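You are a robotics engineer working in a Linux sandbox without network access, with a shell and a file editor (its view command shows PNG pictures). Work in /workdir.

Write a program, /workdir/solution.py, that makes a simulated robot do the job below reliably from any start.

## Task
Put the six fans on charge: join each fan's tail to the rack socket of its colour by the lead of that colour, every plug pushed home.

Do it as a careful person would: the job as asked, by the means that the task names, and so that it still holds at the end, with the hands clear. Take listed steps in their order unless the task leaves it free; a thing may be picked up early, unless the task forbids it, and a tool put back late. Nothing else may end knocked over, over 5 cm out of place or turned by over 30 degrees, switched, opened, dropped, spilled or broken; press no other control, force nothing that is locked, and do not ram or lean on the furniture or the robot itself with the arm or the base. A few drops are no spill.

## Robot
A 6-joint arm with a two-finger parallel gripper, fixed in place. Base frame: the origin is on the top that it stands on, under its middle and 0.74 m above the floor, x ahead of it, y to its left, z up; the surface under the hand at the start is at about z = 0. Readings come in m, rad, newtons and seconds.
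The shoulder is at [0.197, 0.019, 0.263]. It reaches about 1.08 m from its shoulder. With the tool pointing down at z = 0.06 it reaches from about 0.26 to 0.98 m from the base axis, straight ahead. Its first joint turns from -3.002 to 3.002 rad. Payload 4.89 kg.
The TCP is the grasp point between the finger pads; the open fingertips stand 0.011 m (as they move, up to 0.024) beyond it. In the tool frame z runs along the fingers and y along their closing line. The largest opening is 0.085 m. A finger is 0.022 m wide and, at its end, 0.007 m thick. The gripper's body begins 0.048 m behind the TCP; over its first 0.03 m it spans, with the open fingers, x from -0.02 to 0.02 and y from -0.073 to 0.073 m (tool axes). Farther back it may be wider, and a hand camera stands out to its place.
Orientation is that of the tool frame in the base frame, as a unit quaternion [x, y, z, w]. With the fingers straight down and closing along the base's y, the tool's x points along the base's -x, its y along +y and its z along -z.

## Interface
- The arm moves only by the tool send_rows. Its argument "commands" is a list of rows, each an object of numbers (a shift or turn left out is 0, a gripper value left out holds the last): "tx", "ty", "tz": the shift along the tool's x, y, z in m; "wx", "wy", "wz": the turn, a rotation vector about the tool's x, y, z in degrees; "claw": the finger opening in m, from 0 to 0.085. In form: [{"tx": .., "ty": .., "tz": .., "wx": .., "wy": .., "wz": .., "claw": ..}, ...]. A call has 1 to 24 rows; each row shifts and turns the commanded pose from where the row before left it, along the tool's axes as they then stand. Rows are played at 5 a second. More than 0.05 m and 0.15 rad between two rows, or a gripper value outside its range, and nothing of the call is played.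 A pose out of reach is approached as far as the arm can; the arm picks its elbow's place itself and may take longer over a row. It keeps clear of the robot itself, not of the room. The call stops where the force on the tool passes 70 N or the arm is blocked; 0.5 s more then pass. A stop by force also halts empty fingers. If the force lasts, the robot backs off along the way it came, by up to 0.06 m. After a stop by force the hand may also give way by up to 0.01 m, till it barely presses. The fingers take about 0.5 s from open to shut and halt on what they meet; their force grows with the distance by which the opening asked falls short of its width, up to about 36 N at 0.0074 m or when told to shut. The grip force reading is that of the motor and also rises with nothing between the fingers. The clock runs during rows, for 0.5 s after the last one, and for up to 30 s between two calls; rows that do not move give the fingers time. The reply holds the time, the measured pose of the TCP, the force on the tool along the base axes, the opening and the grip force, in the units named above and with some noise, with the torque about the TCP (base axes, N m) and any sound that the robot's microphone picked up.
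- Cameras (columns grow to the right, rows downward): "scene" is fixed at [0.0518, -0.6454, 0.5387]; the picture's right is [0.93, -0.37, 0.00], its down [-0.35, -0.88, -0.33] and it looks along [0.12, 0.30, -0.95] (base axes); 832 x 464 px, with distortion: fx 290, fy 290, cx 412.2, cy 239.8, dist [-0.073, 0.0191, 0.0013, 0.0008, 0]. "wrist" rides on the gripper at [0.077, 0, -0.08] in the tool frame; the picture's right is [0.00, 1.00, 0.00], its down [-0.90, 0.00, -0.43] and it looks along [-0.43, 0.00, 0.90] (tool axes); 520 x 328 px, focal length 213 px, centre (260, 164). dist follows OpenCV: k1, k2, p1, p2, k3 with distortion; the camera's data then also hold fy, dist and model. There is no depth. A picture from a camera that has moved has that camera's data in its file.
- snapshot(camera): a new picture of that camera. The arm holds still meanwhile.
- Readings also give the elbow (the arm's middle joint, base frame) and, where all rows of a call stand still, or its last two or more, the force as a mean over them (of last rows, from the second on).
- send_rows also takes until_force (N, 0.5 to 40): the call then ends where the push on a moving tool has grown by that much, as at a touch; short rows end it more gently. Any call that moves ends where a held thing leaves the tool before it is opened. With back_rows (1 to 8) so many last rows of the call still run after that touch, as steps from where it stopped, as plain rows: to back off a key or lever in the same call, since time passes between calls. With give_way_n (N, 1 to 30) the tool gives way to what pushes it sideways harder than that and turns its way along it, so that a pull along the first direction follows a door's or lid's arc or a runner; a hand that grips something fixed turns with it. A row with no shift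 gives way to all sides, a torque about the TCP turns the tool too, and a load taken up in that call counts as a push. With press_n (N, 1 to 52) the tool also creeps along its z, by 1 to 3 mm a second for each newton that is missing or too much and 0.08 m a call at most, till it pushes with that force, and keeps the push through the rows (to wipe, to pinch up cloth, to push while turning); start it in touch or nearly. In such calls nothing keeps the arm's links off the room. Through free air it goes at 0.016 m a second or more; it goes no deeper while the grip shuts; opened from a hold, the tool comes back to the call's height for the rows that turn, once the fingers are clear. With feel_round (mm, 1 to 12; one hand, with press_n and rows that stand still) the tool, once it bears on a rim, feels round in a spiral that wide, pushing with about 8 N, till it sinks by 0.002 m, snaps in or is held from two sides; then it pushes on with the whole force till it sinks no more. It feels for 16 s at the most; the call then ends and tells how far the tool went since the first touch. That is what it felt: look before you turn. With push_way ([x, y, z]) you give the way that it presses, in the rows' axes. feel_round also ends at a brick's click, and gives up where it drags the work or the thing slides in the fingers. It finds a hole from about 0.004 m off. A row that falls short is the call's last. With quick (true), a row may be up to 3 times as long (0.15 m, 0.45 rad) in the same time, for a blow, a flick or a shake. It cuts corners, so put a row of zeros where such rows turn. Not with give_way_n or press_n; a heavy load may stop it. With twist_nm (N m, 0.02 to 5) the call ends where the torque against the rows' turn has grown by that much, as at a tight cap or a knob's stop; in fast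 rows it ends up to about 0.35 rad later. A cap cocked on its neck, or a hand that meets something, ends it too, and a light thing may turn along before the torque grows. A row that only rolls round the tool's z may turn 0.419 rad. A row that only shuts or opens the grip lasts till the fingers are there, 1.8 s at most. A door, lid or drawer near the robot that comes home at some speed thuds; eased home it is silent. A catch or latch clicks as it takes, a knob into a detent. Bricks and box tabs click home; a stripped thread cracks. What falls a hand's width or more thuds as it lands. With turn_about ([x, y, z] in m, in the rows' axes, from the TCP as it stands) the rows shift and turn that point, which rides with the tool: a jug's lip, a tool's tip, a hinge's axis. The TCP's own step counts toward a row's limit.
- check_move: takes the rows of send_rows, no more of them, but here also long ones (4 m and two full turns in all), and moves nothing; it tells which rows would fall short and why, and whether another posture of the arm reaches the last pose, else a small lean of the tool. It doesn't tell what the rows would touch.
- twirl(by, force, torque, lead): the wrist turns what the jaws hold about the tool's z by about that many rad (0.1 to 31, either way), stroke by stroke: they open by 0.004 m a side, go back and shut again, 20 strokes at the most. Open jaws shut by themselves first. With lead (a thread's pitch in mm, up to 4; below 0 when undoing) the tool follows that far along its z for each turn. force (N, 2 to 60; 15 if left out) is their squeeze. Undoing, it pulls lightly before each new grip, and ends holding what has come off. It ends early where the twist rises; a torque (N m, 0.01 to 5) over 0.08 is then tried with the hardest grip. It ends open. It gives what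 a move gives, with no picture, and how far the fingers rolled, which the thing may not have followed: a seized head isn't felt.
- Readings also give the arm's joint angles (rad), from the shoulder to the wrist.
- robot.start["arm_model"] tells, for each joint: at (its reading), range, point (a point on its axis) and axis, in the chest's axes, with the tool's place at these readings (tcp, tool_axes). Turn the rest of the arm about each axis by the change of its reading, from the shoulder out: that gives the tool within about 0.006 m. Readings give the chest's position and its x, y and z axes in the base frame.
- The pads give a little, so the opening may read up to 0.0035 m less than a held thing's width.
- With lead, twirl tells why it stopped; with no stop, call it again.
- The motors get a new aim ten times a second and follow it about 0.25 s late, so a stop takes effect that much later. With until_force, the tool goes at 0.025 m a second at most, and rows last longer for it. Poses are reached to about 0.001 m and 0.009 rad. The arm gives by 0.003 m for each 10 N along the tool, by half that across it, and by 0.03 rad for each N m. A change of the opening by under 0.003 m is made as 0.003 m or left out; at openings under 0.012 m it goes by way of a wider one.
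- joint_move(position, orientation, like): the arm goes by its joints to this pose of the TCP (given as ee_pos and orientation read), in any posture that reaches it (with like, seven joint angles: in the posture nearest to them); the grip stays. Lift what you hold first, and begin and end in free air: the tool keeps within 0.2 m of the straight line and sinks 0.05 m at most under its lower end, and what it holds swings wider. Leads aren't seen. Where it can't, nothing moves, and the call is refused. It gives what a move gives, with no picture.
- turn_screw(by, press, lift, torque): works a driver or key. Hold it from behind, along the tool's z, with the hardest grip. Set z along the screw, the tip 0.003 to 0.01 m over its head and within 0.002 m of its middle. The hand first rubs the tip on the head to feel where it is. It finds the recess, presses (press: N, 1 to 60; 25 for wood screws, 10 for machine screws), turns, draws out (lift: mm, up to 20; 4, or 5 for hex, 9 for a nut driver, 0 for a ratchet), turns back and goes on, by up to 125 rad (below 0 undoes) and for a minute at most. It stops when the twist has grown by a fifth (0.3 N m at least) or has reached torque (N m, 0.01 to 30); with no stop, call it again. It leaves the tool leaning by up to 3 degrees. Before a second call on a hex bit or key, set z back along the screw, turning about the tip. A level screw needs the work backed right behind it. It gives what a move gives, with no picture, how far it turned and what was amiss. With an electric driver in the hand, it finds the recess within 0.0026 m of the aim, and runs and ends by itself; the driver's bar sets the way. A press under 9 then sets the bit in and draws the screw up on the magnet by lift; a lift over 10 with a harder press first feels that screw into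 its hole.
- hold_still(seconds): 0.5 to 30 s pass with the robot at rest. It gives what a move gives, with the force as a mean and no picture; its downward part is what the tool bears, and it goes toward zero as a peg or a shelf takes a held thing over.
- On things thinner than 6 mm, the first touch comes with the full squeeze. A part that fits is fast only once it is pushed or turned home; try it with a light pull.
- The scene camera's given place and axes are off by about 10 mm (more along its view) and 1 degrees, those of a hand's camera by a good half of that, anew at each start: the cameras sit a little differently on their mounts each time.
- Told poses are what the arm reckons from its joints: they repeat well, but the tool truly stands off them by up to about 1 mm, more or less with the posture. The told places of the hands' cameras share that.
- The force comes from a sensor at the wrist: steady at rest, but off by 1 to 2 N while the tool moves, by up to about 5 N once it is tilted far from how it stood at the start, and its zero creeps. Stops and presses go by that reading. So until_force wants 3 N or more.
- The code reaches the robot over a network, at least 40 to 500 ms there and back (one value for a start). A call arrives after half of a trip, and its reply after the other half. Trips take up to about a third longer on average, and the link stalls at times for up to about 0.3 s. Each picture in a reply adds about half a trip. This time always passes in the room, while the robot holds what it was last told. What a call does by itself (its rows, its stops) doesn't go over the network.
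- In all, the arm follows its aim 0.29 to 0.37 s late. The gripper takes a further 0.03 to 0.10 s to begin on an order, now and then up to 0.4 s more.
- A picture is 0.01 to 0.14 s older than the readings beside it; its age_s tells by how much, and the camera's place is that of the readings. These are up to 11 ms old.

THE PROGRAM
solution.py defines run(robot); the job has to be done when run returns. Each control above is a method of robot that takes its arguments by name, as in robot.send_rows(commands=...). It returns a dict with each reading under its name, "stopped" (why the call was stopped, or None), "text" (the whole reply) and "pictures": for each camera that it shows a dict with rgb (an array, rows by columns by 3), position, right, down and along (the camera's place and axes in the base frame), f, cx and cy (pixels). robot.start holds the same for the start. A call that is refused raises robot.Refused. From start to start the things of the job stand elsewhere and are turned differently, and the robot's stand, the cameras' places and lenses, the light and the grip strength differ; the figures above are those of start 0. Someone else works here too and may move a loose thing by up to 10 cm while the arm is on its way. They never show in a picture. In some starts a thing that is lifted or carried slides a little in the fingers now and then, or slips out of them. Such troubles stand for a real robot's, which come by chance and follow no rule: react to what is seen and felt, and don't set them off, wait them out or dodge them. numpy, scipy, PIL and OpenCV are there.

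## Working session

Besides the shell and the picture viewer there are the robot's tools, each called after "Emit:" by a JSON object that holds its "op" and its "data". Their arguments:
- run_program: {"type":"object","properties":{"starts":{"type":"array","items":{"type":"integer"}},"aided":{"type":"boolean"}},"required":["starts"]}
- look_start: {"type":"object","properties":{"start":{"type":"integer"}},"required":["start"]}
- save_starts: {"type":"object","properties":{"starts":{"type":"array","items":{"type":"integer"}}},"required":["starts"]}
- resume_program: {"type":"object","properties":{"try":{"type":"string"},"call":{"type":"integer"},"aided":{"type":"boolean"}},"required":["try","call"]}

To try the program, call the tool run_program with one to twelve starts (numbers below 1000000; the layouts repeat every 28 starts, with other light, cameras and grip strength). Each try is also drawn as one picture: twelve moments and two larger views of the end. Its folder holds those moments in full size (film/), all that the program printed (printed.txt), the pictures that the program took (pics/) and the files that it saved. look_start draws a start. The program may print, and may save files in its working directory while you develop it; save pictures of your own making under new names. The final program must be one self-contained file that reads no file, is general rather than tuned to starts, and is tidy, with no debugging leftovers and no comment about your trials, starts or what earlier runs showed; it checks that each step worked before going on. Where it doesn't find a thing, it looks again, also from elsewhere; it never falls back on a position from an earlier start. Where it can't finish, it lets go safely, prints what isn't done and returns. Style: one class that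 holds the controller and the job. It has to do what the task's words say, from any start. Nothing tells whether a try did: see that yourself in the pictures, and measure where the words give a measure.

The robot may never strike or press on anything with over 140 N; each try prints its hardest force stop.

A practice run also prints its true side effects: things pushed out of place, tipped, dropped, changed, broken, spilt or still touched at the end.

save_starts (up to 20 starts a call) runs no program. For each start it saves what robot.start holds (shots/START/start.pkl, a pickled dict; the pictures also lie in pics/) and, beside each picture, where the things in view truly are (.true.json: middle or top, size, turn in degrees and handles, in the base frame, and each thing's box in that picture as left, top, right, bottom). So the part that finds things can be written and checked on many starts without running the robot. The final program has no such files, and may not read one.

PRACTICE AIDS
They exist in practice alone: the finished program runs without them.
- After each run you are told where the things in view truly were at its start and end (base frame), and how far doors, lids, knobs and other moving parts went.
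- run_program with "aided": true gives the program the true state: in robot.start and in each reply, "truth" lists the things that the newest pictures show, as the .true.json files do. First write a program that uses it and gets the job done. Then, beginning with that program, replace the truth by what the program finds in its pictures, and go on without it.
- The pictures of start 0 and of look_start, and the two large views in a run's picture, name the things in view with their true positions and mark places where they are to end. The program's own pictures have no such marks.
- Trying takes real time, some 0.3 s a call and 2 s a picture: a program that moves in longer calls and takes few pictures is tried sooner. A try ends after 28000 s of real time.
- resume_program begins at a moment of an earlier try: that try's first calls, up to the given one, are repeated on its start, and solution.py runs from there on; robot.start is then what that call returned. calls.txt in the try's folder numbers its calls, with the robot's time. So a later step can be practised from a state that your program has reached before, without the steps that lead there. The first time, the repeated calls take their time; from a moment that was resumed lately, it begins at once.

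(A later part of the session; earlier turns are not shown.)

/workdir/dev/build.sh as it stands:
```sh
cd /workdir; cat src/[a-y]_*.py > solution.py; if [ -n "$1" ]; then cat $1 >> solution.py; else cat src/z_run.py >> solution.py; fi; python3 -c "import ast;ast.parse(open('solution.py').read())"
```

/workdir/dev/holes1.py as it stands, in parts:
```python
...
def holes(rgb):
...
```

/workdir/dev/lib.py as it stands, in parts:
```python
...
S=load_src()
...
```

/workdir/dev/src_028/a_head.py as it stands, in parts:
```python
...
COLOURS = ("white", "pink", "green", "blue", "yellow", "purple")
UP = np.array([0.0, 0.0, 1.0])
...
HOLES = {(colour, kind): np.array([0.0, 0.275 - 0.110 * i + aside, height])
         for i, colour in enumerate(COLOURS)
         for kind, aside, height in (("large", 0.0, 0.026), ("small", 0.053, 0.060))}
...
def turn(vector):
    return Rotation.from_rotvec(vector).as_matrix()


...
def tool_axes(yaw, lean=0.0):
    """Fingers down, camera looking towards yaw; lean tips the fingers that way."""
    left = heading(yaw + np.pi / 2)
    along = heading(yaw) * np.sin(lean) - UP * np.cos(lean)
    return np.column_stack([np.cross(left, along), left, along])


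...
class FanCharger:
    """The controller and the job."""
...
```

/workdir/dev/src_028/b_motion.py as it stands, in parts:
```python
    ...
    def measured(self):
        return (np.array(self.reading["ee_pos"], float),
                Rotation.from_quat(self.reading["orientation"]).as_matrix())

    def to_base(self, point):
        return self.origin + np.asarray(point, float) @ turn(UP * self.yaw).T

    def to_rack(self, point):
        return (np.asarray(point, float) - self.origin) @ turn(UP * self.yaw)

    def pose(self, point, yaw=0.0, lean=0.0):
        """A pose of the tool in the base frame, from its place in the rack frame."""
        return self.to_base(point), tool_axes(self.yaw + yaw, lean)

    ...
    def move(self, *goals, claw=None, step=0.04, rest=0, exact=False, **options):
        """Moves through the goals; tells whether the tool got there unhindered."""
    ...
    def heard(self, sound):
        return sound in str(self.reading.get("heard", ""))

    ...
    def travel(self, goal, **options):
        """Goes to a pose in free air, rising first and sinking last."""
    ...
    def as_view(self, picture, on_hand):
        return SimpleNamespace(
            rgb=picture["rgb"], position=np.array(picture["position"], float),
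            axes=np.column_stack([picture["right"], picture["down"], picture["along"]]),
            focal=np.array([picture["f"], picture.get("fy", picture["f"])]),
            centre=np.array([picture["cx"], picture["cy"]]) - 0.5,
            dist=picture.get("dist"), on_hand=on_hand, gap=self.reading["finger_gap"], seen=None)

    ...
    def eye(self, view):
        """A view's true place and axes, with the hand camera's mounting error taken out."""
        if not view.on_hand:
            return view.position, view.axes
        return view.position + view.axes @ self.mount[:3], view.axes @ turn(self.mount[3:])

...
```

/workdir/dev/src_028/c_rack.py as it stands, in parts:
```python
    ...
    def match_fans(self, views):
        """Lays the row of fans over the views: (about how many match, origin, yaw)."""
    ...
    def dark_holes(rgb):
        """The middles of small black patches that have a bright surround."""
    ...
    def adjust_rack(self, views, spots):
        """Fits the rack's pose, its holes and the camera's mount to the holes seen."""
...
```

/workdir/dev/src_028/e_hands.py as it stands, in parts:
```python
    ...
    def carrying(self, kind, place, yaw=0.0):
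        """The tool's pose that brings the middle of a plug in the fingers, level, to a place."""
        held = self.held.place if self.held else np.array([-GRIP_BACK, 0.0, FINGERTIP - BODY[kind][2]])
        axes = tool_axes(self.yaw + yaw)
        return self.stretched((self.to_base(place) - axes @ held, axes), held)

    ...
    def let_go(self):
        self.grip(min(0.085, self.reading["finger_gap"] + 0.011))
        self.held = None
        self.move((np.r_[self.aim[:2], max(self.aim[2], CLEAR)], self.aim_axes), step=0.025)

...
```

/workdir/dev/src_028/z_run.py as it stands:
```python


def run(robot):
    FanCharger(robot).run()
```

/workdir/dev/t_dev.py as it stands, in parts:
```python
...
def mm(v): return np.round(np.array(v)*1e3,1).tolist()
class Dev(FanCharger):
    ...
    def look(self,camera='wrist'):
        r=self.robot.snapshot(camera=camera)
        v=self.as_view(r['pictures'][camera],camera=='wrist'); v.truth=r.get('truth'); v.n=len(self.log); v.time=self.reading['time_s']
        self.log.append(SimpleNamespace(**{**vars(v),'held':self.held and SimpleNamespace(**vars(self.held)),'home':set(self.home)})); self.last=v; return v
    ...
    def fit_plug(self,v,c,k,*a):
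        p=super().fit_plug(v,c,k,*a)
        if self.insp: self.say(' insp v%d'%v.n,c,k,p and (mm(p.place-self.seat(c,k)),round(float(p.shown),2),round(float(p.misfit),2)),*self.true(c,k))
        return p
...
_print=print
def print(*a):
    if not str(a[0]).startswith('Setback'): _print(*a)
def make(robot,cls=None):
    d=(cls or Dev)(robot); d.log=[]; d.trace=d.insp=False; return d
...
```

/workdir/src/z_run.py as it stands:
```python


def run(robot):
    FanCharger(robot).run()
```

View /workdir/dev/a.png

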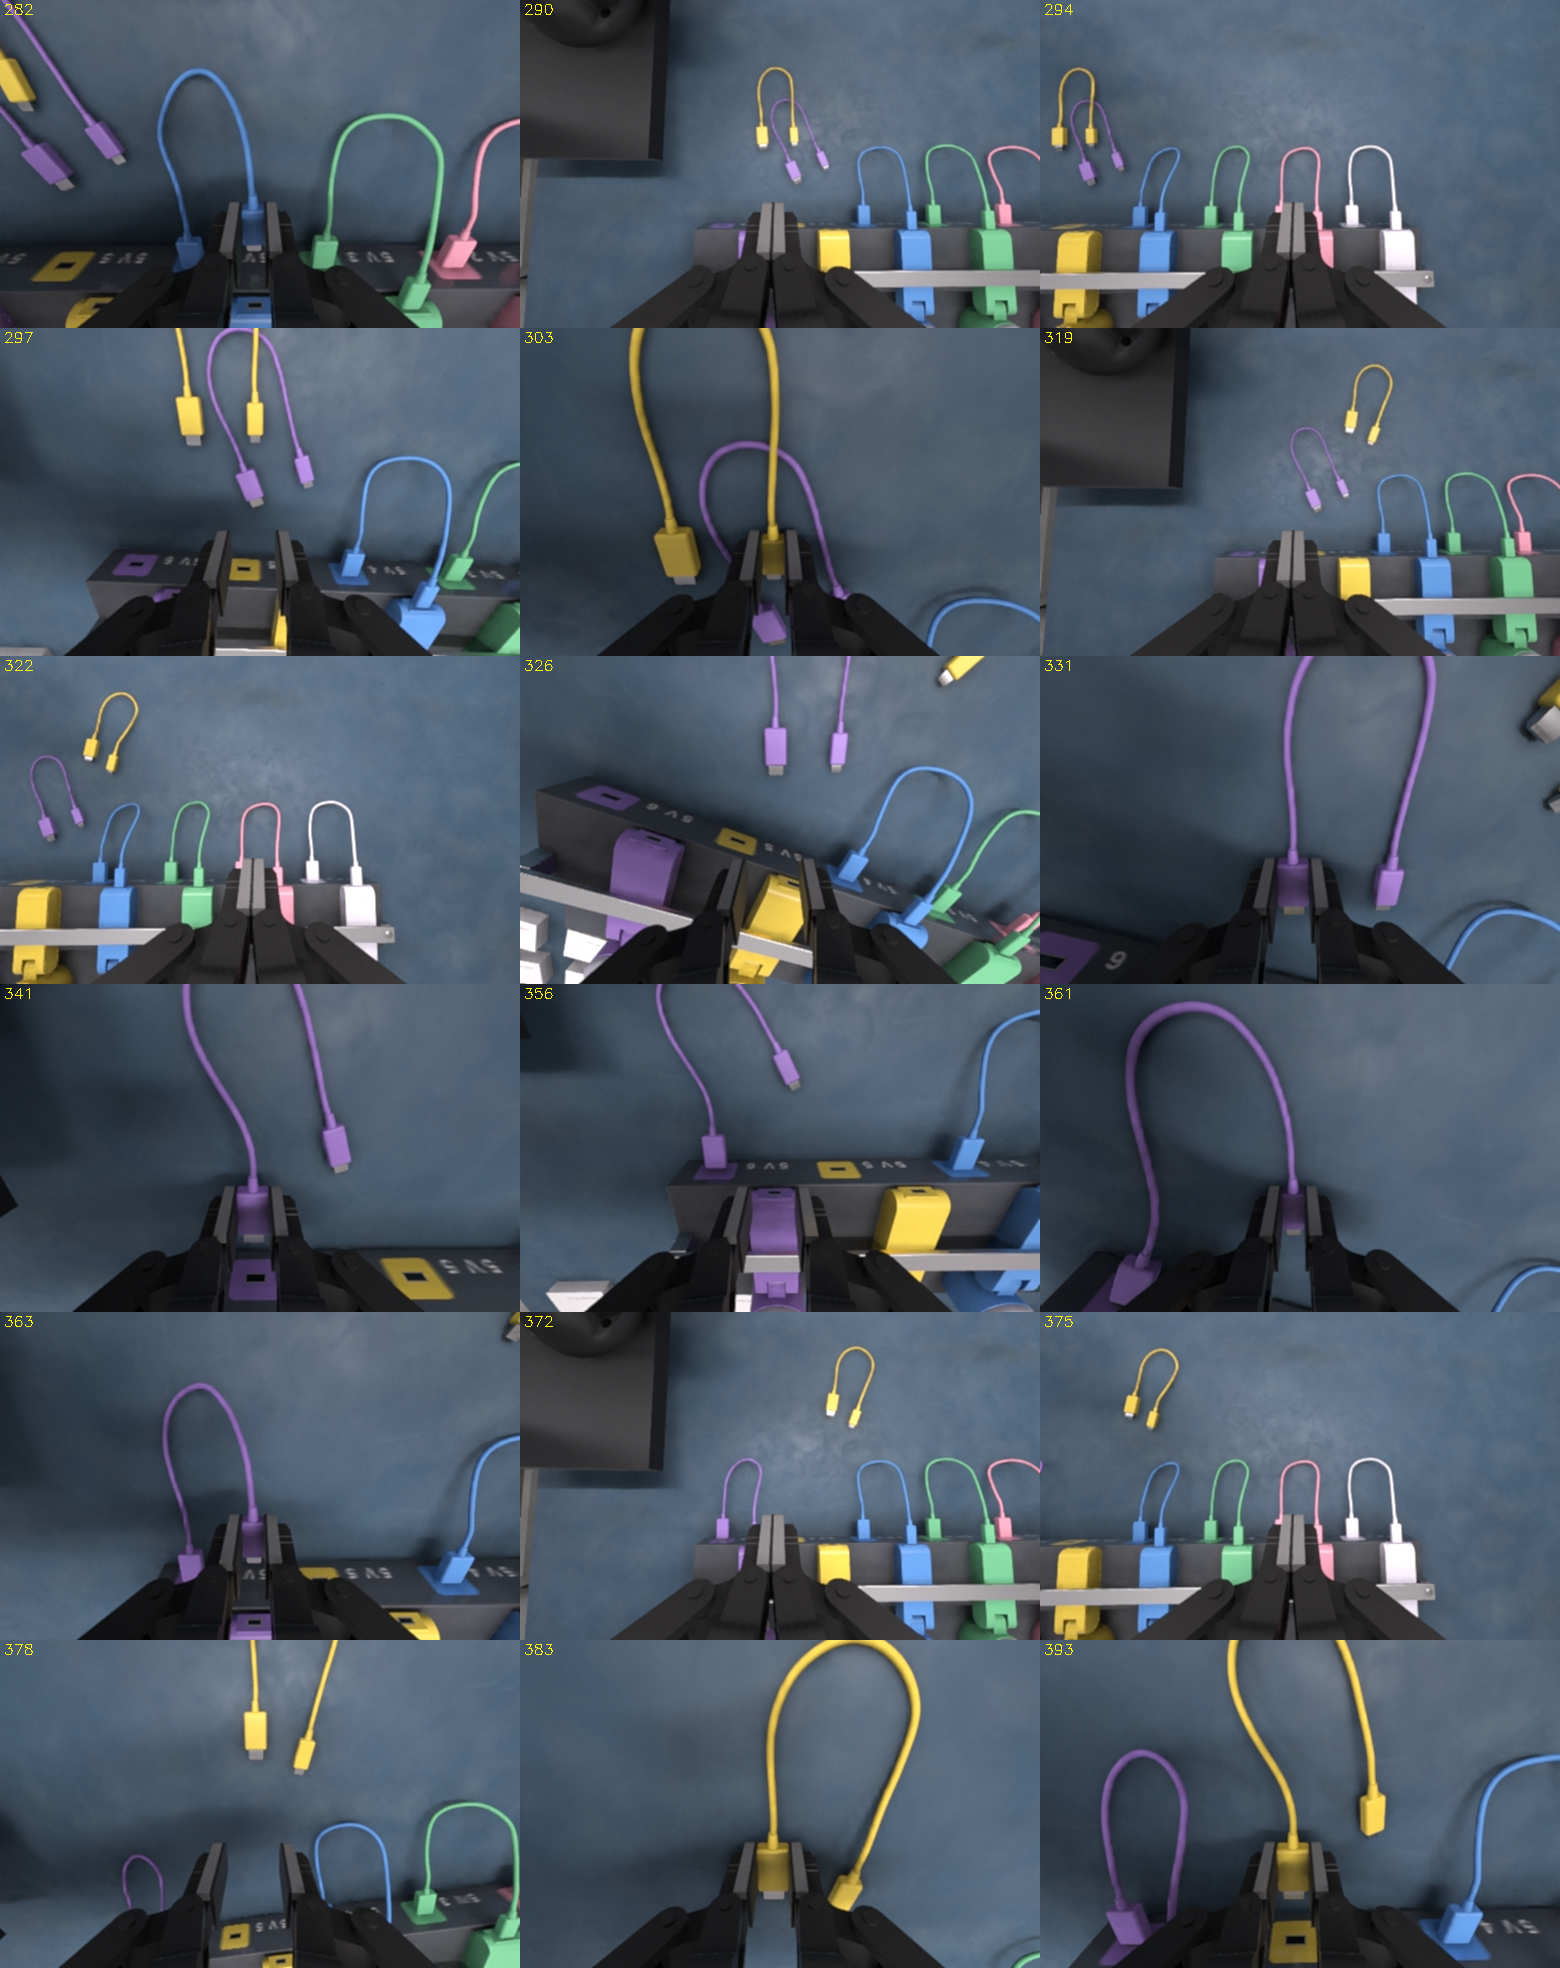

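```bash
cd /workdir && cat > solution.py <<'E'
def run(robot):
    s=robot.start
    print({k:v for k,v in s.items() if k not in ('pictures','arm_model','truth')})
E
cat runs/030_start2001/pics/419_wrist.json; ls runs/030_start2001/pics | grep png | head -14
```

```text
{"position": [0.3069, -0.3042, 0.205], "right": [0.9999, 0.0156, -0.0005], "down": [0.0142, -0.9029, 0.4296], "along": [0.0063, -0.4296, -0.903], "f": 212.8, "cx": 260.0, "cy": 164.0, "age_s": 0.045}000_scene.png
000_wrist.png
003_wrist.png
004_scene.png
007_wrist.png
010_wrist.png
012_wrist.png
015_wrist.png
017_wrist.png
020_wrist.png
022_wrist.png
024_wrist.png
034_wrist.png
038_wrist.png
```

Emit:
{"op": "resume_program", "data": {"try": "030_start2001", "call": 307}}

```text
start 2001: the program ran to its end; ended at 472 s after 0 calls; force stops 0; side effects: purple lead rack is still touched; picture: runs/031_start2001/film.png
truly, at the start (base frame, m): white lead middle [0.7, -0.11, 0.003]; small white plug middle [0.719, -0.187, 0.004], turned 175.0 degrees; large white plug middle [0.667, -0.181, 0.005], turned 174.0 degrees; pink lead middle [0.82, -0.183, 0.002]; small pink plug middle [0.832, -0.261, 0.004], turned 170.0 degrees; large pink plug middle [0.78, -0.251, 0.005], turned 170.0 degrees; green lead middle [0.508, -0.155, 0.002]; small green plug middle [0.511, -0.234, 0.004], turned 163.0 degrees; large green plug middle [0.46, -0.218, 0.005], turned 163.0 degrees; blue lead middle [0.653, -0.188, 0.002]; small blue plug middle [0.682, -0.262, 0.004], turned -178.0 degrees; large blue plug middle [0.629, -0.264, 0.005], turned -178.0 degrees; yellow lead middle [0.306, -0.091, 0.003]; small yellow plug middle [0.338, -0.164, 0.005], turned -176.0 degrees; large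 yellow plug middle [0.284, -0.167, 0.005], turned -175.0 degrees; purple lead middle [0.332, -0.147, 0.002]
truly, at the end (base frame, m): white lead middle [0.804, -0.219, 0.028]; small white plug middle [0.829, -0.29, 0.06], turned -178.0 degrees; large white plug middle [0.775, -0.291, 0.027], turned -178.0 degrees; pink lead middle [0.694, -0.223, 0.027]; small pink plug middle [0.718, -0.293, 0.06], turned -179.0 degrees; large pink plug middle [0.665, -0.294, 0.027], turned -178.0 degrees; green lead middle [0.584, -0.225, 0.029]; small green plug middle [0.608, -0.296, 0.06], turned -179.0 degrees; large green plug middle [0.555, -0.297, 0.026], turned -179.0 degrees; blue lead middle [0.474, -0.228, 0.028]; small blue plug middle [0.499, -0.299, 0.06], turned -178.0 degrees; large blue plug middle [0.445, -0.299, 0.027], turned -178.0 degrees; yellow lead middle [0.442, -0.031, 0.004]; small yellow plug middle [0.44, -0.114, 0.006], turned 162.0 degrees; large yellow plug middle [0.402, -0.089, 0.005], turned 171.0 degrees; purple lead middle [0.224, -0.204, 0.005]
{'stopped': None, 'text': "time_s: 472.2\nee_pos: [0.2254, -0.2762, 0.042]\norientation: [0.703, 0.711, 0.013, -0.014]\ncontact_force: [-2.7, 37.9, 4.7]\nft_torque: [0.46, -0.06, 0.04]\nfinger_gap: 0.0076\ngrasp_force: 0.2\njoint angles: [-1.463, 0.284, 0.0, 2.644, 2.89, 1.569, 0.096]\nelbow: [0.0799, -0.118, 0.671]\njoints allow a turn about the tool's z of: [2.967, -3.142]\nchest position: [-0.0001, 0.0001, 0.2631]\nchest axes: [[1.0, 0.0, 0.0], [0.0, 1.0, 0.0], [0.0, 0.0, 1.0]]", 'time_s': 472.2, 'ee_pos': [0.2254, -0.2762, 0.042], 'orientation': [0.703, 0.711, 0.013, -0.014], 'contact_force': [-2.7, 37.9, 4.7], 'ft_torque': [0.46, -0.06, 0.04], 'finger_gap': 0.0076, 'grasp_force': 0.2, 'joint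 angles': [-1.463, 0.284, 0.0, 2.644, 2.89, 1.569, 0.096], 'elbow': [0.0799, -0.118, 0.671], "joints allow a turn about the tool's z of": [2.967, -3.142], 'chest position': [-0.0001, 0.0001, 0.2631], 'chest axes': [[1.0, 0.0, 0.0], [0.0, 1.0, 0.0], [0.0, 0.0, 1.0]]}
```

```bash
cd /workdir && bash dev/build.sh && cat > dev/unaided.py <<'E'
"""Rebuilds the controller's calibration from an unaided run's pictures."""
from lib import *
import os
def view(d,f):
    j=json.load(open(f[:-4]+'.json')); j['rgb']=cv2.imread(f)[...,::-1].copy()
    return d.as_view(j,'wrist' in f)
def calib(run):
    fs=sorted(glob.glob(f'/workdir/runs/{run}/pics/*_wrist.png'))
    d=S.FanCharger(types.SimpleNamespace(start=dict(ee_pos=[0,0,0],orientation=[0,1,0,0],finger_gap=0.085)))
    V=[view(d,f) for f in fs]
    _,d.origin,d.yaw=d.match_fans(V[1:2])
    st=[v for v in V[2:12] if v.position[2]<0.26]
    ok=d.adjust_rack(st,[d.dark_holes(v.rgb) for v in st])
    return d,V,ok,len(st)
if __name__=='__main__':
    for r in sys.argv[1:]:
        d,V,ok,n=calib(r); out=[]
        for v,pair in zip(V[-3:],(S.COLOURS[:2],S.COLOURS[2:4],S.COLOURS[4:])):
            for c in pair:
                for k in S.BODY:
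                    seat=d.seat(c,k); p=d.fit_plug(v,c,k,seat,np.eye(3),(0.004,0.0005,0.0005,0.01,0.01,0.01))
                    out.append(round(float((p.place-seat)[0]*1e3),1))
        print(r,ok,n,np.round(d.mount*1e3,1),out,'cam x',[round(float(d.to_rack(d.eye(v)[0])[0]*1e3),1) for v in V[-3:]])
        if r.endswith('2001'):
            print(d.origin,d.yaw,{k:np.round((h-S.HOLES[k])*1e3,1).tolist() for k,h in d.holes.items()})
            print('press tcp',d.to_rack([0.2254,-0.2762,0.042]),'expected',d.seat('purple','large')[0]-0.0145-0.011)
E
cd dev && python3 unaided.py $(ls ../runs | grep ^030_)
```

```text
030_start2000 True 8 [-3.9  0.3  3.5 -5.7  1.4 10. ] [-0.8, -0.5, -0.5, -0.4, -0.8, -0.4, -1.2, -0.8, -0.7, -0.2, -0.6, -0.5] cam x [-5.7, -4.7, -5.3]
030_start2001 True 8 [ 3.6 -3.7  3.4 10.4  2.1  4.2] [-0.3, -0.7, 0.8, 0.5, 2.5, 2.0, 2.8, 2.6, 4.5, 3.4, 1.9, 4.4] cam x [-9.2, -9.0, -9.3]
[ 5.01013645e-01 -3.08618253e-01  4.56219468e-04] 4.728135778387948 {('white', 'large'): [-0.0, 0.0, 0.1], ('white', 'small'): [-0.0, -0.0, 0.1], ('pink', 'large'): [0.1, 0.1, -0.0], ('pink', 'small'): [0.0, 0.1, 0.0], ('green', 'large'): [-0.1, 0.1, 0.1], ('green', 'small'): [0.1, 0.1, 0.0], ('blue', 'large'): [-0.0, -0.1, -0.1], ('blue', 'small'): [-0.0, -0.0, -0.0], ('yellow', 'large'): [-0.1, -0.1, -0.0], ('yellow', 'small'): [-0.0, 0.0, -0.0], ('purple', 'large'): [0.0, -0.1, -0.0], ('purple', 'small'): [0.0, -0.0, -0.1]}
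press tcp [-0.03675409 -0.27506901  0.04154378] expected -0.039989162475780715
030_start2005 True 8 [ 1.7 -5.4  1.6  5.6  7.1 -3.3] [-0.9, -0.6, -0.7, -0.8, -0.9, -0.5, -1.6, -1.0, -0.9, -0.6, -1.0, -0.9] cam x [-10.6, -11.9, -12.4]
030_start2011 True 8 [ 4.6  2.3 11.8 -5.5 -0.8  1.4] [-0.7, -0.6, -0.5, -0.5, -0.8, -0.4, -1.1, -0.9, -0.6, -0.2, -0.7, -0.6] cam x [0.9, 0.3, -0.1]
030_start2016 True 8 [-4.6  4.8 21.9 -3.6 -0.   4.7] [0.3, 0.1, -3.0, -1.2, -0.4, -1.5, 1.3, 2.5, -0.4, -1.0, -0.8, -0.7] cam x [7.8, 7.3, 7.9]
030_start2023 True 8 [-4.6 -2.3 -3.3 -4.3 -9.9  6.9] [-1.1, -0.7, -0.7, -0.7, -1.1, -0.7, -1.5, -0.9, -0.7, -0.4, -0.8, -0.6] cam x [-11.6, -10.5, -9.5]
030_start2025 True 8 [ -0.8   0.6  -1.3  -5.2  -5.8 -14. ] [-0.9, -0.5, -1.0, -0.8, -0.9, -0.4, -1.5, -1.1, -1.1, -0.5, -1.1, -1.0] cam x [-7.6, -7.6, -7.5]
030_start2030 True 8 [-0.7  0.8 11.  -3.6  3.9  0.1] [-1.0, -0.7, -1.1, -0.9, -0.9, -0.6, -1.7, -1.2, -0.9, -0.5, -0.8, -0.6] cam x [-1.1, -1.4, -1.3]
030_start2036 True 8 [ 3.3 -0.7 -8.   1.7 -1.  -1.3] [-1.2, -0.9, -0.7, -0.8, -0.7, -0.6, -1.2, -1.0, -0.8, -0.4, -0.7, -0.7] cam x [-11.5, -11.0, -10.2]
030_start2043 True 8 [ 2.4  3.2 -5.2  4.4 -3.7  5.5] [-0.6, -0.3, -0.5, -0.2, -0.9, -0.4, -1.2, -0.9, -1.1, -0.6, -1.0, -0.8] cam x [-6.4, -6.7, -6.8]
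```

```bash
cd /workdir && grep -h -B7 -A9 " PRESS" runs/02[4-9]_*/dev.txt | cut -c1-150 | head -120; grep -l " PRESS" runs/0*/dev.txt | wc -l
```

```text
 552  insp v71 green small ([-0.6, 0.1, 0.1], 1.11, 0.07) TRUE [-12.8, 107.7, 59.9] 0 91
 552  insp v71 blue large ([-1.5, -1.2, 0.3], 1.2, 0.06) TRUE [-13.6, -56.3, 26.9] 1 89
 552  insp v71 blue small ([-0.9, -0.3, -0.1], 0.98, 0.05) TRUE [-12.6, -2.3, 59.9] 0 91
 554  insp v72 yellow large ([-0.8, -0.1, 0.0], 1.09, 0.06) TRUE [-13.4, -165.4, 26.9] 0 89
 554  insp v72 yellow small ([-0.5, -0.0, 0.0], 1.1, 0.06) TRUE [-12.5, -112.3, 59.9] 0 90
 554  insp v72 purple large ([-0.8, -0.6, 0.3], 1.18, 0.05)
 554  insp v72 purple small ([-0.8, -0.4, 0.1], 1.02, 0.06)
 554  PRESS blue large
 563    push [-39.8, -54.6, 44.0] F [-2.1, 0.2, -0.1] gap 0.0084 stopped in row 18 
 565   LAG [-43.0, -55.1, 43.7] [-42.5, -55.1, 44.0] [-42.6, -55.1, 43.9] None 
 569  pressed True
--
 660    push [-20.1, -164.3, 44.2] F [-0.4, 0.4, -0.8] gap 0.0179 stopped in row 9: 
 662 STEP v85 connect small yellow awk 0.87 covered  loose 5 home 7
 664  seen v86 [-68.2, -102.1, 4.3] 11 flat roll -8 cost 0.07 TRUE [-69.0, -102.4, 9.3] 14 75
 671  grip z 24.7 gap 0.0132 34.8
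 674  ends v88 [0.3 0.7] TRUE [-73.1, -111.3, 66.3] 0 74
 679    push [-20.5, -111.7, 81.1] F [-1.5, 0.1, 0.2] gap 0.0129 stopped in row 12 
 681    push [-20.0, -111.9, 81.1] F [-1.9, 0.2, -0.8] gap 0.0129 stopped in row 8: 
 684  PRESS yellow small
 691    push [-35.0, -112.3, 73.8] F [0.3, -0.3, 0.7] gap 0.0076 stopped in row 16 snap
 696  pressed True
 702 STEP v90 connect large white awk 1.40 covered  loose 4 home 8
 706  seen v91 [-255.2, 176.8, 4.7] -7 flat roll 0 cost 0.12 TRUE [-254.6, 177.6, 5.3] -7 89
 714  grip z 23.3 gap 0.0179 35.0
 728  ends v93 [-0.8  0.5] TRUE [-58.0, 275.5, 26.3] 0 92
 734    push [-19.6, 274.8, 45.1] F [-0.9, 0.0, -1.3] gap 0.0179 stopped in row 18 snap
 737    push [-19.5, 274.7, 45.2] F [-1.4, 0.6, -0.5] gap 0.0179 stopped in row 10 
 740 STEP v93 connect small white awk 0.00 covered  loose 4 home 9
 741  seen v94 [-69.9, 332.9, 4.0] 15 flat roll -2 cost 0.11 TRUE [-71.1, 333.7, 8.3] 16 77
 748  grip z 23.6 gap 0.0132 34.8
 751  ends v96 [0.3 0.7] TRUE [-73.2, 328.7, 63.3] 1 77
 756    push [-19.9, 327.6, 80.5] F [-1.8, -1.0, 2.1] gap 0.0132 stopped in row 14 
 759    push [-17.5, 328.1, 79.2] F [4.9, 2.3, -1.4] gap 0.0129 stopped in row 10 
 762  PRESS white small
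 769    push [-34.9, 327.9, 76.6] F [-34.2, -4.8, 2.9] gap 0.0076 None snap
 775  pressed True
 781 STEP v98 connect large green awk 1.90 covered  loose 2 home 10
 785  seen v99 [-225.0, 16.2, 8.9] 63 edge roll 63 cost 0.53 TRUE [-231.3, 5.2, 12.3] -166 97
 798  grip z 23.9 gap 0.0221 35.0
 798 SETBACK the fingers did not shut on the large green plug
 809 STEP v101 connect large green awk 2.66 covered  loose 2 home 10
 813  seen v102 [-227.4, 19.5, 4.0] 65 flat roll -2 cost 0.41 TRUE [-236.3, 3.3, 12.3] -161 101
 821  grip z 23.9 gap 0.0129 34.6
--
 831 STEP v104 connect large green awk 4.80 covered  loose 2 home 10
 835  seen v105 [-247.4, -3.6, 5.4] 36 flat roll 11 cost 0.22 TRUE [-247.4, -1.5, 9.3] -141 104
 842  grip z 26.9 gap 0.0188 35.2
 856  ends v107 [0.8 0.8] TRUE [-57.5, 55.5, 31.3] -179 103
 861    push [-26.7, 55.0, 47.7] F [-0.4, -0.4, -0.4] gap 0.0179 stopped in row 12 
 864    push [-23.0, 54.0, 44.6] F [-0.1, 0.0, -0.8] gap 0.0179 stopped in row 11 
 867   LAG [-23.0, 54.8, 48.4] [-23.8, 54.1, 44.6] [-23.8, 54.1, 44.6] None 
 868  PRESS green large
 882  pressed False
 882 SETBACK the large green plug did not go home
 890 STEP v109 connect large green awk 3.50 covered  loose 2 home 10
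 894  seen v110 [-26.6, 55.1, 6.0] 6 flat roll 0 cost 0.15 TRUE [-26.5, 56.0, 5.3] -174 89
 902  grip z 24.3 gap 0.0179 34.7
 915  ends v112 [-0.3 -2.1] TRUE [-59.5, 55.5, 26.3] -180 89
 921    push [-16.7, 54.7, 46.5] F [-1.0, 0.8, -0.7] gap 0.0179 stopped in row 18 snap
 924    push [-16.0, 54.8, 45.7] F [-0.6, 0.3, -1.2] gap 0.0179 stopped in row 10 
 926 STEP v112 connect small green awk 1.00 covered  loose 2 home 11
--
 804    push [-19.5, 275.2, 45.1] F [-0.0, 1.4, -0.4] gap 0.018 stopped in row 10 
 807 STEP v90 connect small white awk 0.00 covered  loose 2 home 11
 809  seen v91 [-73.1, 330.9, 4.1] 13 flat roll 3 cost 0.10 TRUE [-74.4, 330.9, 7.0] 15 79
 817  grip z 24.0 gap 0.0132 35.1
 820  ends v93 [0.6 0.2] TRUE [-73.4, 328.9, 64.0] 0 78
 826    push [-20.9, 327.9, 80.6] F [-1.3, 0.8, 0.6] gap 0.0128 stopped in row 14 
 829    push [-20.4, 327.9, 80.5] F [-1.6, 0.4, 0.1] gap 0.0128 stopped in row 9: 
 832  PRESS white small
 839    push [-32.2, 328.8, 74.6] F [-30.4, 0.6, -3.1] gap 0.0079 None snap
 846  pressed True
 848  insp v94 white large ([2.8, 1.2, 0.1], 0.98, 0.06) TRUE [-11.1, 276.2, 26.0] 0 88
 848  insp v94 white small ([3.3, 1.3, 0.7], 0.99, 0.08) TRUE [-10.4, 329.2, 60.0] -1 87
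 848  insp v94 pink large ([2.4, 1.0, -0.3], 1.06, 0.07) TRUE [-11.6, 166.2, 25.0] -1 90
 848  insp v94 pink small ([2.8, 1.0, -0.1], 0.91, 0.05) TRUE [-10.8, 219.2, 59.0] -1 92
 851  insp v95 green large ([1.0, 0.3, 0.1], 1.05, 0.07) TRUE [-13.0, 55.2, 26.0] 1 89
 851  insp v95 green small ([2.1, 0.5, 0.3], 1.03, 0.07) TRUE [-11.3, 109.2, 59.0] -1 91
 851  insp v95 blue large ([0.5, 0.3, -0.3], 1.15, 0.03) TRUE [-13.4, -53.8, 25.0] -1 90
--
 519  insp v63 white large ([-1.2, -0.2, 0.0], 1.15, 0.09) TRUE [-15.0, 274.9, 26.7] -179 89
 519  insp v63 white small ([-2.0, -0.1, 0.0], 0.89, 0.31) TRUE [-14.1, 328.9, 60.7] 178 90
 519  insp v63 pink large ([-0.6, 0.2, 0.2], 1.23, 0.09) TRUE [-13.9, 164.9, 25.7] 0 90
 519  insp v63 pink small ([-0.6, -0.2, 0.3], 1.12, 0.1) TRUE [-13.9, 217.9, 59.7] 0 92
 521  insp v64 green large ([-0.8, -0.5, 0.2], 1.02, 0.1) TRUE [-14.8, 54.9, 26.7] 0 90
 521  insp v64 green small ([-0.7, -0.4, 0.1], 1.07, 0.08) TRUE [-13.8, 107.9, 60.7] 0 90
 521 fold True
 528  PRESS white small
 535    push [-35.7, 327.0, 80.0] F [-1.8, -0.4, 1.3] gap 0.008 stopped in row 16 
 537   LAG [-39.0, 328.0, 78.4] [-37.6, 327.0, 79.8] [-38.1, 327.0, 79.8] None 
 541  pressed True
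 541 fold False
 548   impassable to [-100.0, 240.0, 260.0]
 548   impassable to [-100.2, 221.0, 260.0]
 554 STEP v66 connect large purple awk 0.00 covered  loose 6 home 6
 558  seen v67 [-123.6, -158.0, 5.3] 7 flat roll 0 cost 0.07
 565  grip z 24.2 gap 0.0178 44.7
8
```

```bash
cd /workdir && python3 - <<'E'
import glob,re,collections,numpy as np
C=collections.Counter(); rows=[]
for f in sorted(glob.glob('runs/02[3-9]_*/dev.txt')):
    L=open(f).read().splitlines(); i=0; cur=None
    for n,l in enumerate(L):
        m=re.search(r'STEP v\d+ (\w+) (\w+) (\w+)',l)
        if m: cur=m.groups()
        if ' push ' in l and ' push ' not in L[n-1] and 'PRESS' not in L[n-1] and 'LAG' not in L[n-1]:
            blk=[]; k=n
            while k<len(L) and (' push ' in L[k] or 'LAG' in L[k]):
                if ' push ' in L[k]: blk.append(L[k])
                k+=1
            s=[j for j,b in enumerate(blk) if 'snap' in b]
            nxt=L[k] if k<len(L) else ''
            key=(cur[1],'snap%d'%s[0] if s else 'PRESS' if 'PRESS' in nxt else 'BLOCKED' if 'BLOCKED' in nxt else 'other')
            C[key]+=1
            if not s or s[0]>0: rows.append((f[5:-8],cur[1:],key[1],[re.sub(r'\s+',' ',b)[:90] for b in blk[:2]], re.sub(r'\s+',' ',' '.join(L[k:k+4]))[:170] if not s else ''))
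    ins=[float(re.search(r'\(\[([-\d.]+)',l).group(1)) for l in L if ' insp ' in l and '([' in l]
    if ins and max(ins)>0.4: print('MOVED',f,ins[-12:])
print(sorted(C.items()))
for r in rows:
    if r[2]!='snap1': print(r)
print(collections.Counter(r[0] for r in rows if r[2]=='snap1'))
E
```

```text
MOVED runs/023_start7/dev.txt [-0.3, 5.5, 4.6, 4.4, 3.5, 4.0, 2.3, 2.8, 0.8, 1.7, -0.3, 0.2]
MOVED runs/028_start1227/dev.txt [-1.4, -1.3, -0.8, -0.9, -0.3, -0.0, -0.6, -0.2, 0.9, 1.1, 1.1, 1.1]
MOVED runs/029_start1301/dev.txt [-0.0, 0.2, 0.2, 0.3, 0.6, 0.7, 0.4, 0.3, 1.1, 1.3, 0.9, 0.9]
MOVED runs/029_start1314/dev.txt [2.8, 3.3, 2.4, 2.8, 1.0, 2.1, 0.5, 1.1, 0.1, 0.8, -0.8, -0.2]
[(('large', 'BLOCKED'), 4), (('large', 'PRESS'), 2), (('large', 'snap0'), 234), (('large', 'snap1'), 16), (('small', 'BLOCKED'), 2), (('small', 'PRESS'), 4), (('small', 'snap0'), 236), (('small', 'snap1'), 18), (('small', 'snap2'), 1)]
('023_start20', ('large', 'pink'), 'BLOCKED', [' 889 push [-28.6, 164.9, 45.4] F [-1.0, 0.6, -0.3] gap 0.018 stopped in row 10 '], ' 891 BLOCKED 900 seen v97 [-65.4, 161.2, 5.1] 12 flat roll 37 cost 0.17 TRUE [-63.5, 162.6, 7.8] 11 78 909 grip z 23.4 gap 0.018 34.2 911 ends v99 [ 0.3 -0. ] TRUE [-57.8')
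('023_start20', ('large', 'pink'), 'BLOCKED', [' 916 push [-29.2, 164.8, 45.8] F [-0.8, 0.4, 0.0] gap 0.018 stopped in row 10 ', ' 922 push [-27.6, 165.3, 48.2] F [-2.0, 0.9, -0.3] gap 0.018 stopped in row 11 '], ' 930 BLOCKED 939 seen v100 [-64.2, 161.7, 4.9] 9 flat roll 33 cost 0.19 TRUE [-62.1, 162.6, 7.8] 8 77 947 grip z 23.3 gap 0.018 34.3 954 push [-28.6, 164.7, 47.2] F [-0.8')
('023_start20', ('large', 'pink'), 'PRESS', [' 954 push [-28.6, 164.7, 47.2] F [-0.8, 2.0, 2.3] gap 0.018 stopped in row 10 ', ' 959 push [-27.3, 165.1, 47.3] F [-1.8, 1.2, -0.4] gap 0.018 stopped in row 11 '], ' 976 PRESS pink large 983 push [-40.1, 165.4, 43.0] F [-2.5, 0.5, 0.3] gap 0.0075 stopped in row 17 snap 989 pressed True 989 STEP v101 connect small pink awk 0.00 covere')
('023_start27', ('large', 'green'), 'BLOCKED', [' 373 push [-28.5, 55.2, 45.8] F [-2.1, -1.2, -0.4] gap 0.018 stopped in row 11 '], ' 375 BLOCKED 383 seen v51 [-63.8, 53.0, 5.3] 9 flat roll 0 cost 0.07 TRUE [-63.5, 53.4, 5.3] 9 84 390 grip z 23.1 gap 0.018 29.6 392 ends v53 [ 0.3 -0.2] TRUE [-59.4, 55.')
('023_start7', ('small', 'white'), 'snap2', ['1152 push [-23.5, 327.7, 79.6] F [-2.2, 0.2, 0.0] gap 0.0127 stopped in row 11 ', '1158 push [-20.1, 328.0, 81.3] F [-1.8, 0.7, -0.4] gap 0.0127 stopped in row 13 '], '')
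('023_start7', ('small', 'white'), 'PRESS', ['1303 push [-22.6, 328.1, 79.8] F [-1.4, -0.2, -0.3] gap 0.0127 stopped in row 12 ', '1309 push [-20.4, 327.8, 82.0] F [-1.4, 0.1, 0.1] gap 0.0127 stopped in row 13 '], '1315 PRESS white small 1322 push [-28.9, 328.2, 76.8] F [-30.4, 5.5, -4.6] gap 0.0081 None snap 1328 pressed True 1328 STEP v140 connect large white awk 0.00 covered loos')
('026_start147', ('small', 'white'), 'BLOCKED', [' 320 push [-21.8, 328.2, 80.2] F [1.8, 2.6, 0.0] gap 0.0133 stopped in row 11 '], ' 323 BLOCKED 323 impassable to [-64.6, 327.9, 22.3] 334 seen v34 [-60.1, 313.0, 4.1] 1 flat roll -1 cost 0.10 TRUE [-60.3, 313.3, 3.6] 0 90 342 grip z 23.3 gap 0.0133 37.')
('027_start266', ('small', 'white'), 'BLOCKED', [' 143 push [-21.7, 328.2, 80.2] F [4.0, -6.1, -15.3] gap 0.0127 stopped in row 9: '], ' 146 BLOCKED 156 seen v22 [-56.4, 327.5, 4.2] 5 flat roll 0 cost 0.09 TRUE [-56.8, 327.0, 4.1] 5 90 164 heard None [-0.9, 3.0, 12.3] [-61.4, 327.7, 24.2] 164 grip z 23.8 ')
('028_start1090', ('large', 'white'), 'BLOCKED', [' 184 push [-27.7, 275.1, 46.0] F [-1.7, -0.5, -0.3] gap 0.018 stopped in row 12 ', ' 187 push [-27.6, 275.1, 46.3] F [-2.1, -0.5, -0.7] gap 0.018 stopped in row 9: '], ' 190 BLOCKED 199 seen v27 [-65.3, 273.6, 4.7] 8 flat roll 0 cost 0.14 TRUE [-64.8, 273.6, 5.6] 7 85 207 grip z 24.2 gap 0.018 33.2 210 ends v29 [-0. -0.2] TRUE [-57.8, 27')
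('029_start1301', ('small', 'yellow'), 'PRESS', [' 679 push [-20.5, -111.7, 81.1] F [-1.5, 0.1, 0.2] gap 0.0129 stopped in row 12 ', ' 681 push [-20.0, -111.9, 81.1] F [-1.9, 0.2, -0.8] gap 0.0129 stopped in row 8: '], ' 684 PRESS yellow small 691 push [-35.0, -112.3, 73.8] F [0.3, -0.3, 0.7] gap 0.0076 stopped in row 16 snap 696 pressed True 702 STEP v90 connect large white awk 1.40 cov')
('029_start1301', ('small', 'white'), 'PRESS', [' 756 push [-19.9, 327.6, 80.5] F [-1.8, -1.0, 2.1] gap 0.0132 stopped in row 14 ', ' 759 push [-17.5, 328.1, 79.2] F [4.9, 2.3, -1.4] gap 0.0129 stopped in row 10 '], ' 762 PRESS white small 769 push [-34.9, 327.9, 76.6] F [-34.2, -4.8, 2.9] gap 0.0076 None snap 775 pressed True 781 STEP v98 connect large green awk 1.90 covered loose 2 ')
('029_start1301', ('large', 'green'), 'PRESS', [' 861 push [-26.7, 55.0, 47.7] F [-0.4, -0.4, -0.4] gap 0.0179 stopped in row 12 ', ' 864 push [-23.0, 54.0, 44.6] F [-0.1, 0.0, -0.8] gap 0.0179 stopped in row 11 '], ' 868 PRESS green large 882 pressed False 882 SETBACK the large green plug did not go home 890 STEP v109 connect large green awk 3.50 covered loose 2 home 10')
('029_start1314', ('small', 'white'), 'PRESS', [' 826 push [-20.9, 327.9, 80.6] F [-1.3, 0.8, 0.6] gap 0.0128 stopped in row 14 ', ' 829 push [-20.4, 327.9, 80.5] F [-1.6, 0.4, 0.1] gap 0.0128 stopped in row 9: '], ' 832 PRESS white small 839 push [-32.2, 328.8, 74.6] F [-30.4, 0.6, -3.1] gap 0.0079 None snap 846 pressed True 848 insp v94 white large ([2.8, 1.2, 0.1], 0.98, 0.06) TRU')
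Counter({'029_start1300': 6, '028_start1090': 3, '029_start1323': 3, '023_start3': 2, '026_start118': 2, '026_start58': 2, '027_start266': 2, '028_start1020': 2, '029_start1316': 2, '023_start13': 1, '026_start205': 1, '026_start29': 1, '027_start295': 1, '027_start411': 1, '027_start498': 1, '027_start528': 1, '029_start1302': 1, '029_start1305': 1, '029_start1314': 1})
```

```bash
cd /workdir && tail -22 runs/030_start2016/calls.txt | tr '\n' ';'; python3 - <<'E'
import cv2,numpy as np,glob
fs=sorted(glob.glob('runs/030_start2016/pics/*_wrist.png'))[-3:]
ims=[cv2.resize(np.clip(cv2.imread(f)[:170]*1.6,0,255).astype(np.uint8),None,fx=2.6,fy=2.6,interpolation=cv2.INTER_CUBIC) for f in fs]
cv2.imwrite('dev/a.png',np.vstack(ims))
E
```

```text
365 491.7 s send_rows;366 494.1 s send_rows;367 495.1 s send_rows;368 496.1 s send_rows;369 498.9 s send_rows;370 499.0 s snapshot;371 501.2 s send_rows;372 501.3 s snapshot;373 503.6 s send_rows;374 503.6 s snapshot;375 506.9 s send_rows;376 508.1 s send_rows;377 511.9 s send_rows;378 514.9 s send_rows;379 516.7 s send_rows;380 519.5 s send_rows;381 520.5 s send_rows;382 521.7 s send_rows;383 522.9 s send_rows;384 524.2 s send_rows;385 524.2 s check_move;386 526.1 s send_rows;
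```

View /workdir/dev/a.png

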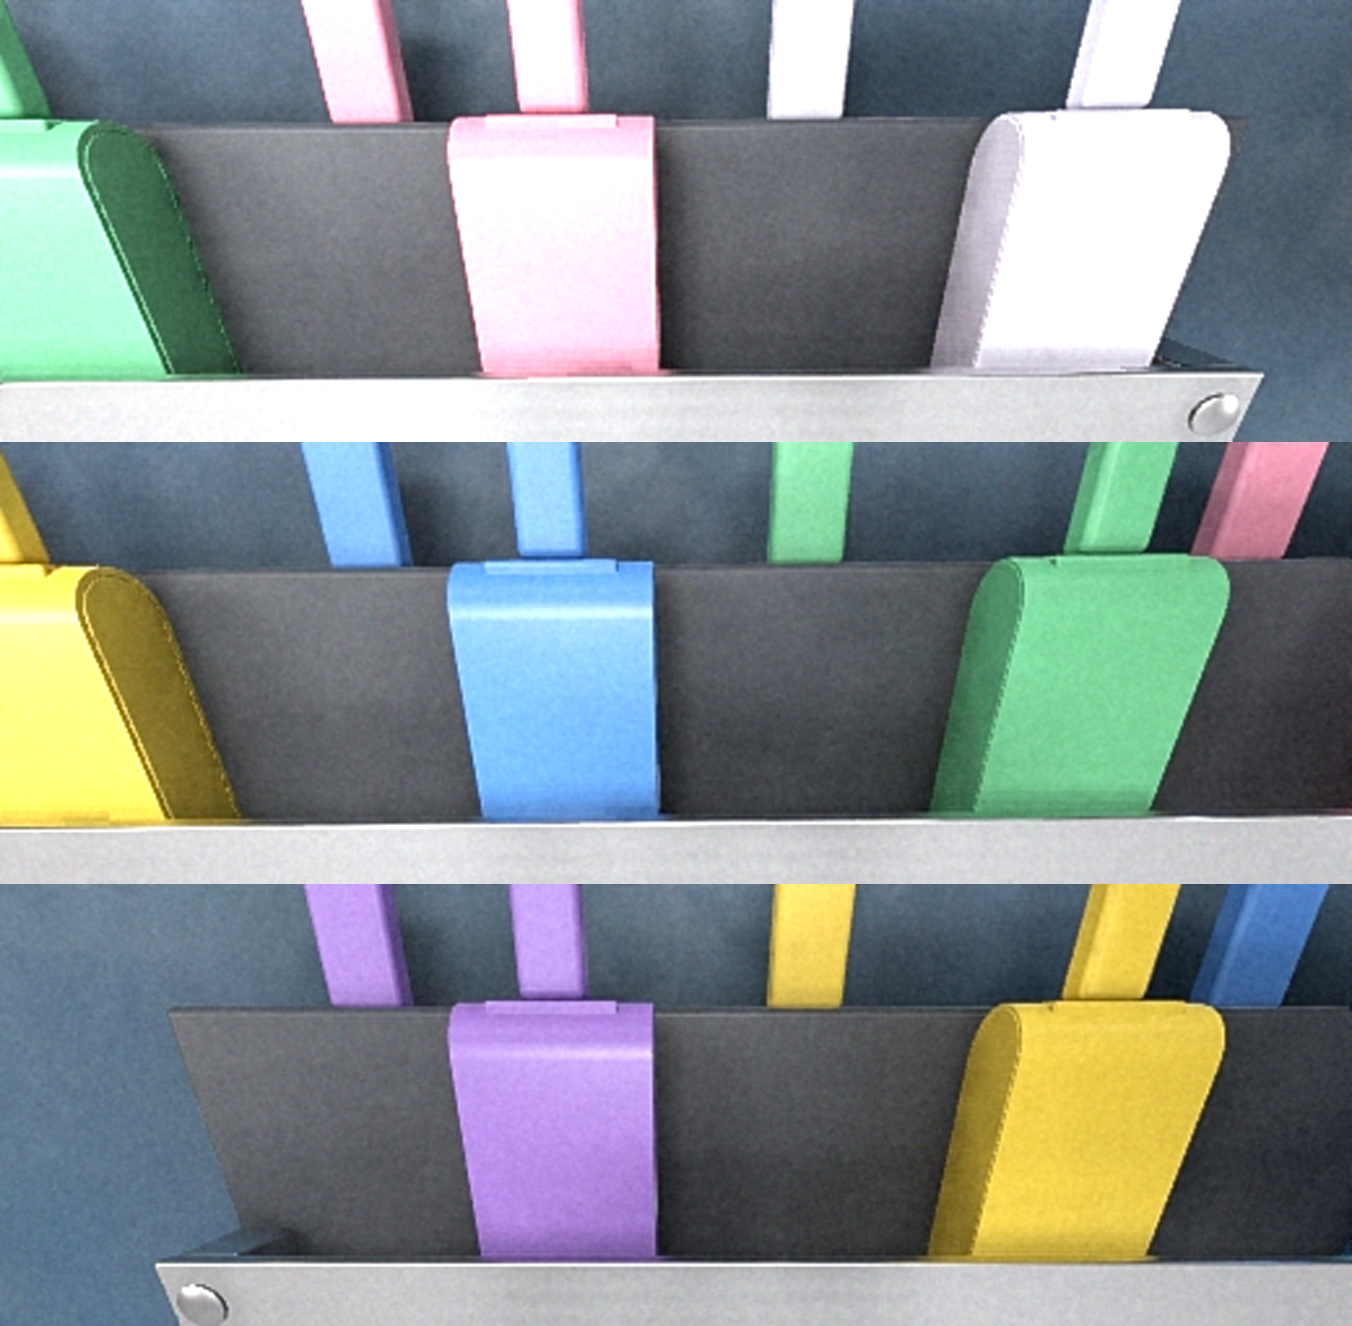

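```bash
cd /workdir && grep -E "STEP|push" runs/029_start1300/dev.txt | grep -B1 -A1 push | cut -c1-110 | head -40; cat > dev/t_res.py <<'E'
def restore(robot):
    d=make(robot)
    d.origin=np.array([0.501013645,-0.308618253,0.000456219]); d.yaw=4.728135778; d.mount=np.array([3.6,-3.7,3.4,10.4,2.1,4.2])*1e-3
    seat=d.seat('purple','large'); p,a=d.measured()
    d.held=SimpleNamespace(colour='purple',kind='large',gap=robot.start['finger_gap'],square=True,ends=None,place=(d.to_base(seat-(0.045,0,0))-p)@a*(1,0,1))
    d.ways={c:SimpleNamespace(folded=False,back=0.0) for c in COLOURS}
    return d,seat
def show(d,tag):
    r=d.reading; p,a=d.measured(); R=turn(UP*d.yaw)
    tw=Rotation.from_matrix(R.T@a@tool_axes(0.0).T).as_rotvec()
    _print(tag,'aim',mm(d.to_rack(d.aim)),'at',mm(d.to_rack(p)),'rot',np.degrees(tw).round(1),'F',np.round(np.array(r['contact_force'])@R,1),'T',np.round(np.array(r['ft_torque'])@R,2),r['finger_gap'],r.get('heard') or '',str(r['stopped'] or '')[:18])
E
cat > /tmp/x.py <<'E'
def run(robot):
    d,seat=restore(robot); _print(mm(d.held.place),robot.start['grasp_force']); show(d,'start')
    at=lambda depth:d.carrying('large',seat+(depth-0.010,0,0))
    d.move(at(-0.005),step=0.015,rest=1,exact=True); show(d,'-5')
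    for mmm in range(-1,24,1):
        d.move(at(mmm*0.001),step=0.002,rest=2,exact=True); show(d,mmm)
        if abs(d.reading['contact_force'][1])>34 or d.heard('snap'): break
    d.look(); d.move(at(mmm*0.001-0.006),step=0.002,rest=2,exact=True); show(d,'back'); d.let_go(); d.travel(d.pose((0.065,-0.26,0.125)),claw=0.085,rest=1); d.look()
E
cat dev/t_dev.py dev/t_res.py /tmp/x.py > /tmp/tail.py; bash dev/build.sh /tmp/tail.py
```

```text
 186 STEP v28 connect large purple awk 0.00 covered {'blue'} loose 12 home 0
 216    push [-22.9, -274.7, 46.8] F [1.8, 2.2, -0.4] gap 0.0179 stopped in row 14 
 219    push [-20.1, -274.6, 47.1] F [-1.8, 2.3, 0.5] gap 0.0179 stopped in row 12 snap
 222 STEP v31 connect small purple awk 0.00 covered {'blue'} loose 12 home 1
 238    push [-21.3, -221.5, 80.9] F [0.8, 0.5, -0.1] gap 0.0129 stopped in row 13 
 241    push [-18.2, -221.5, 81.1] F [-0.6, 0.2, -0.1] gap 0.0129 stopped in row 12 snap
 248 STEP v36 connect large yellow awk 0.00 covered {'blue'} loose 10 home 2
 281    push [-20.0, -164.4, 46.2] F [-1.3, 0.0, 3.2] gap 0.0179 stopped in row 17 snap
 283    push [-19.9, -164.3, 46.2] F [-0.9, 0.4, 3.1] gap 0.0179 stopped in row 9: 
 286 STEP v39 connect small yellow awk 0.00 covered {'blue'} loose 10 home 3
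 302    push [-19.3, -111.9, 81.0] F [3.6, 1.9, 0.3] gap 0.0129 stopped in row 13 snap
 304    push [-17.9, -111.6, 80.9] F [-1.1, 1.0, 1.5] gap 0.0129 stopped in row 11 
 311 STEP v44 lay_aside large green awk 0.00 covered {'blue'} loose 8 home 4
--
 414 STEP v56 connect large pink awk 0.00 covered  loose 8 home 4
 447    push [-19.8, 165.7, 46.0] F [-1.0, 1.6, 0.0] gap 0.0179 stopped in row 16 snap
 449    push [-19.6, 165.5, 46.0] F [-1.1, 0.7, -0.5] gap 0.0179 stopped in row 8: 
 452 STEP v59 connect small pink awk 1.00 covered  loose 8 home 5
 468    push [-17.8, 218.4, 80.2] F [-1.5, 1.2, 0.4] gap 0.0129 stopped in row 15 snap
 470    push [-17.6, 218.4, 80.3] F [-2.2, 1.2, -0.4] gap 0.0129 stopped in row 7: 
 478 STEP v64 connect large white awk 2.40 covered  loose 6 home 6
 534    push [-25.1, 275.1, 44.3] F [4.2, -4.4, -14.7] gap 0.0179 stopped in row 10 
 537    push [-19.1, 275.6, 44.1] F [-1.6, 0.9, 0.2] gap 0.0179 stopped in row 12 snap
 546 STEP v72 connect large green awk 0.00 covered  loose 5 home 7
 575    push [-22.3, 55.3, 46.5] F [1.0, 4.2, 0.8] gap 0.0179 stopped in row 12 
 577    push [-19.3, 55.3, 46.4] F [-1.5, 1.2, 0.6] gap 0.0179 stopped in row 10 snap
 580 STEP v75 connect small green awk 0.00 covered  loose 5 home 8
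 595    push [-20.3, 108.3, 80.7] F [2.0, 1.1, -0.2] gap 0.0129 stopped in row 12 
 598    push [-17.5, 108.5, 80.6] F [-0.9, 0.5, 0.7] gap 0.0129 stopped in row 10 snap
 606 STEP v80 connect small white awk 1.70 covered  loose 3 home 9
 677    push [-20.2, 328.7, 80.8] F [8.4, 1.6, -0.4] gap 0.0129 stopped in row 10 
 680    push [-16.8, 328.7, 80.9] F [-1.4, 0.1, 1.9] gap 0.0129 stopped in row 11 snap
 695 STEP v91 connect large blue awk 1.70 covered  loose 2 home 10
```

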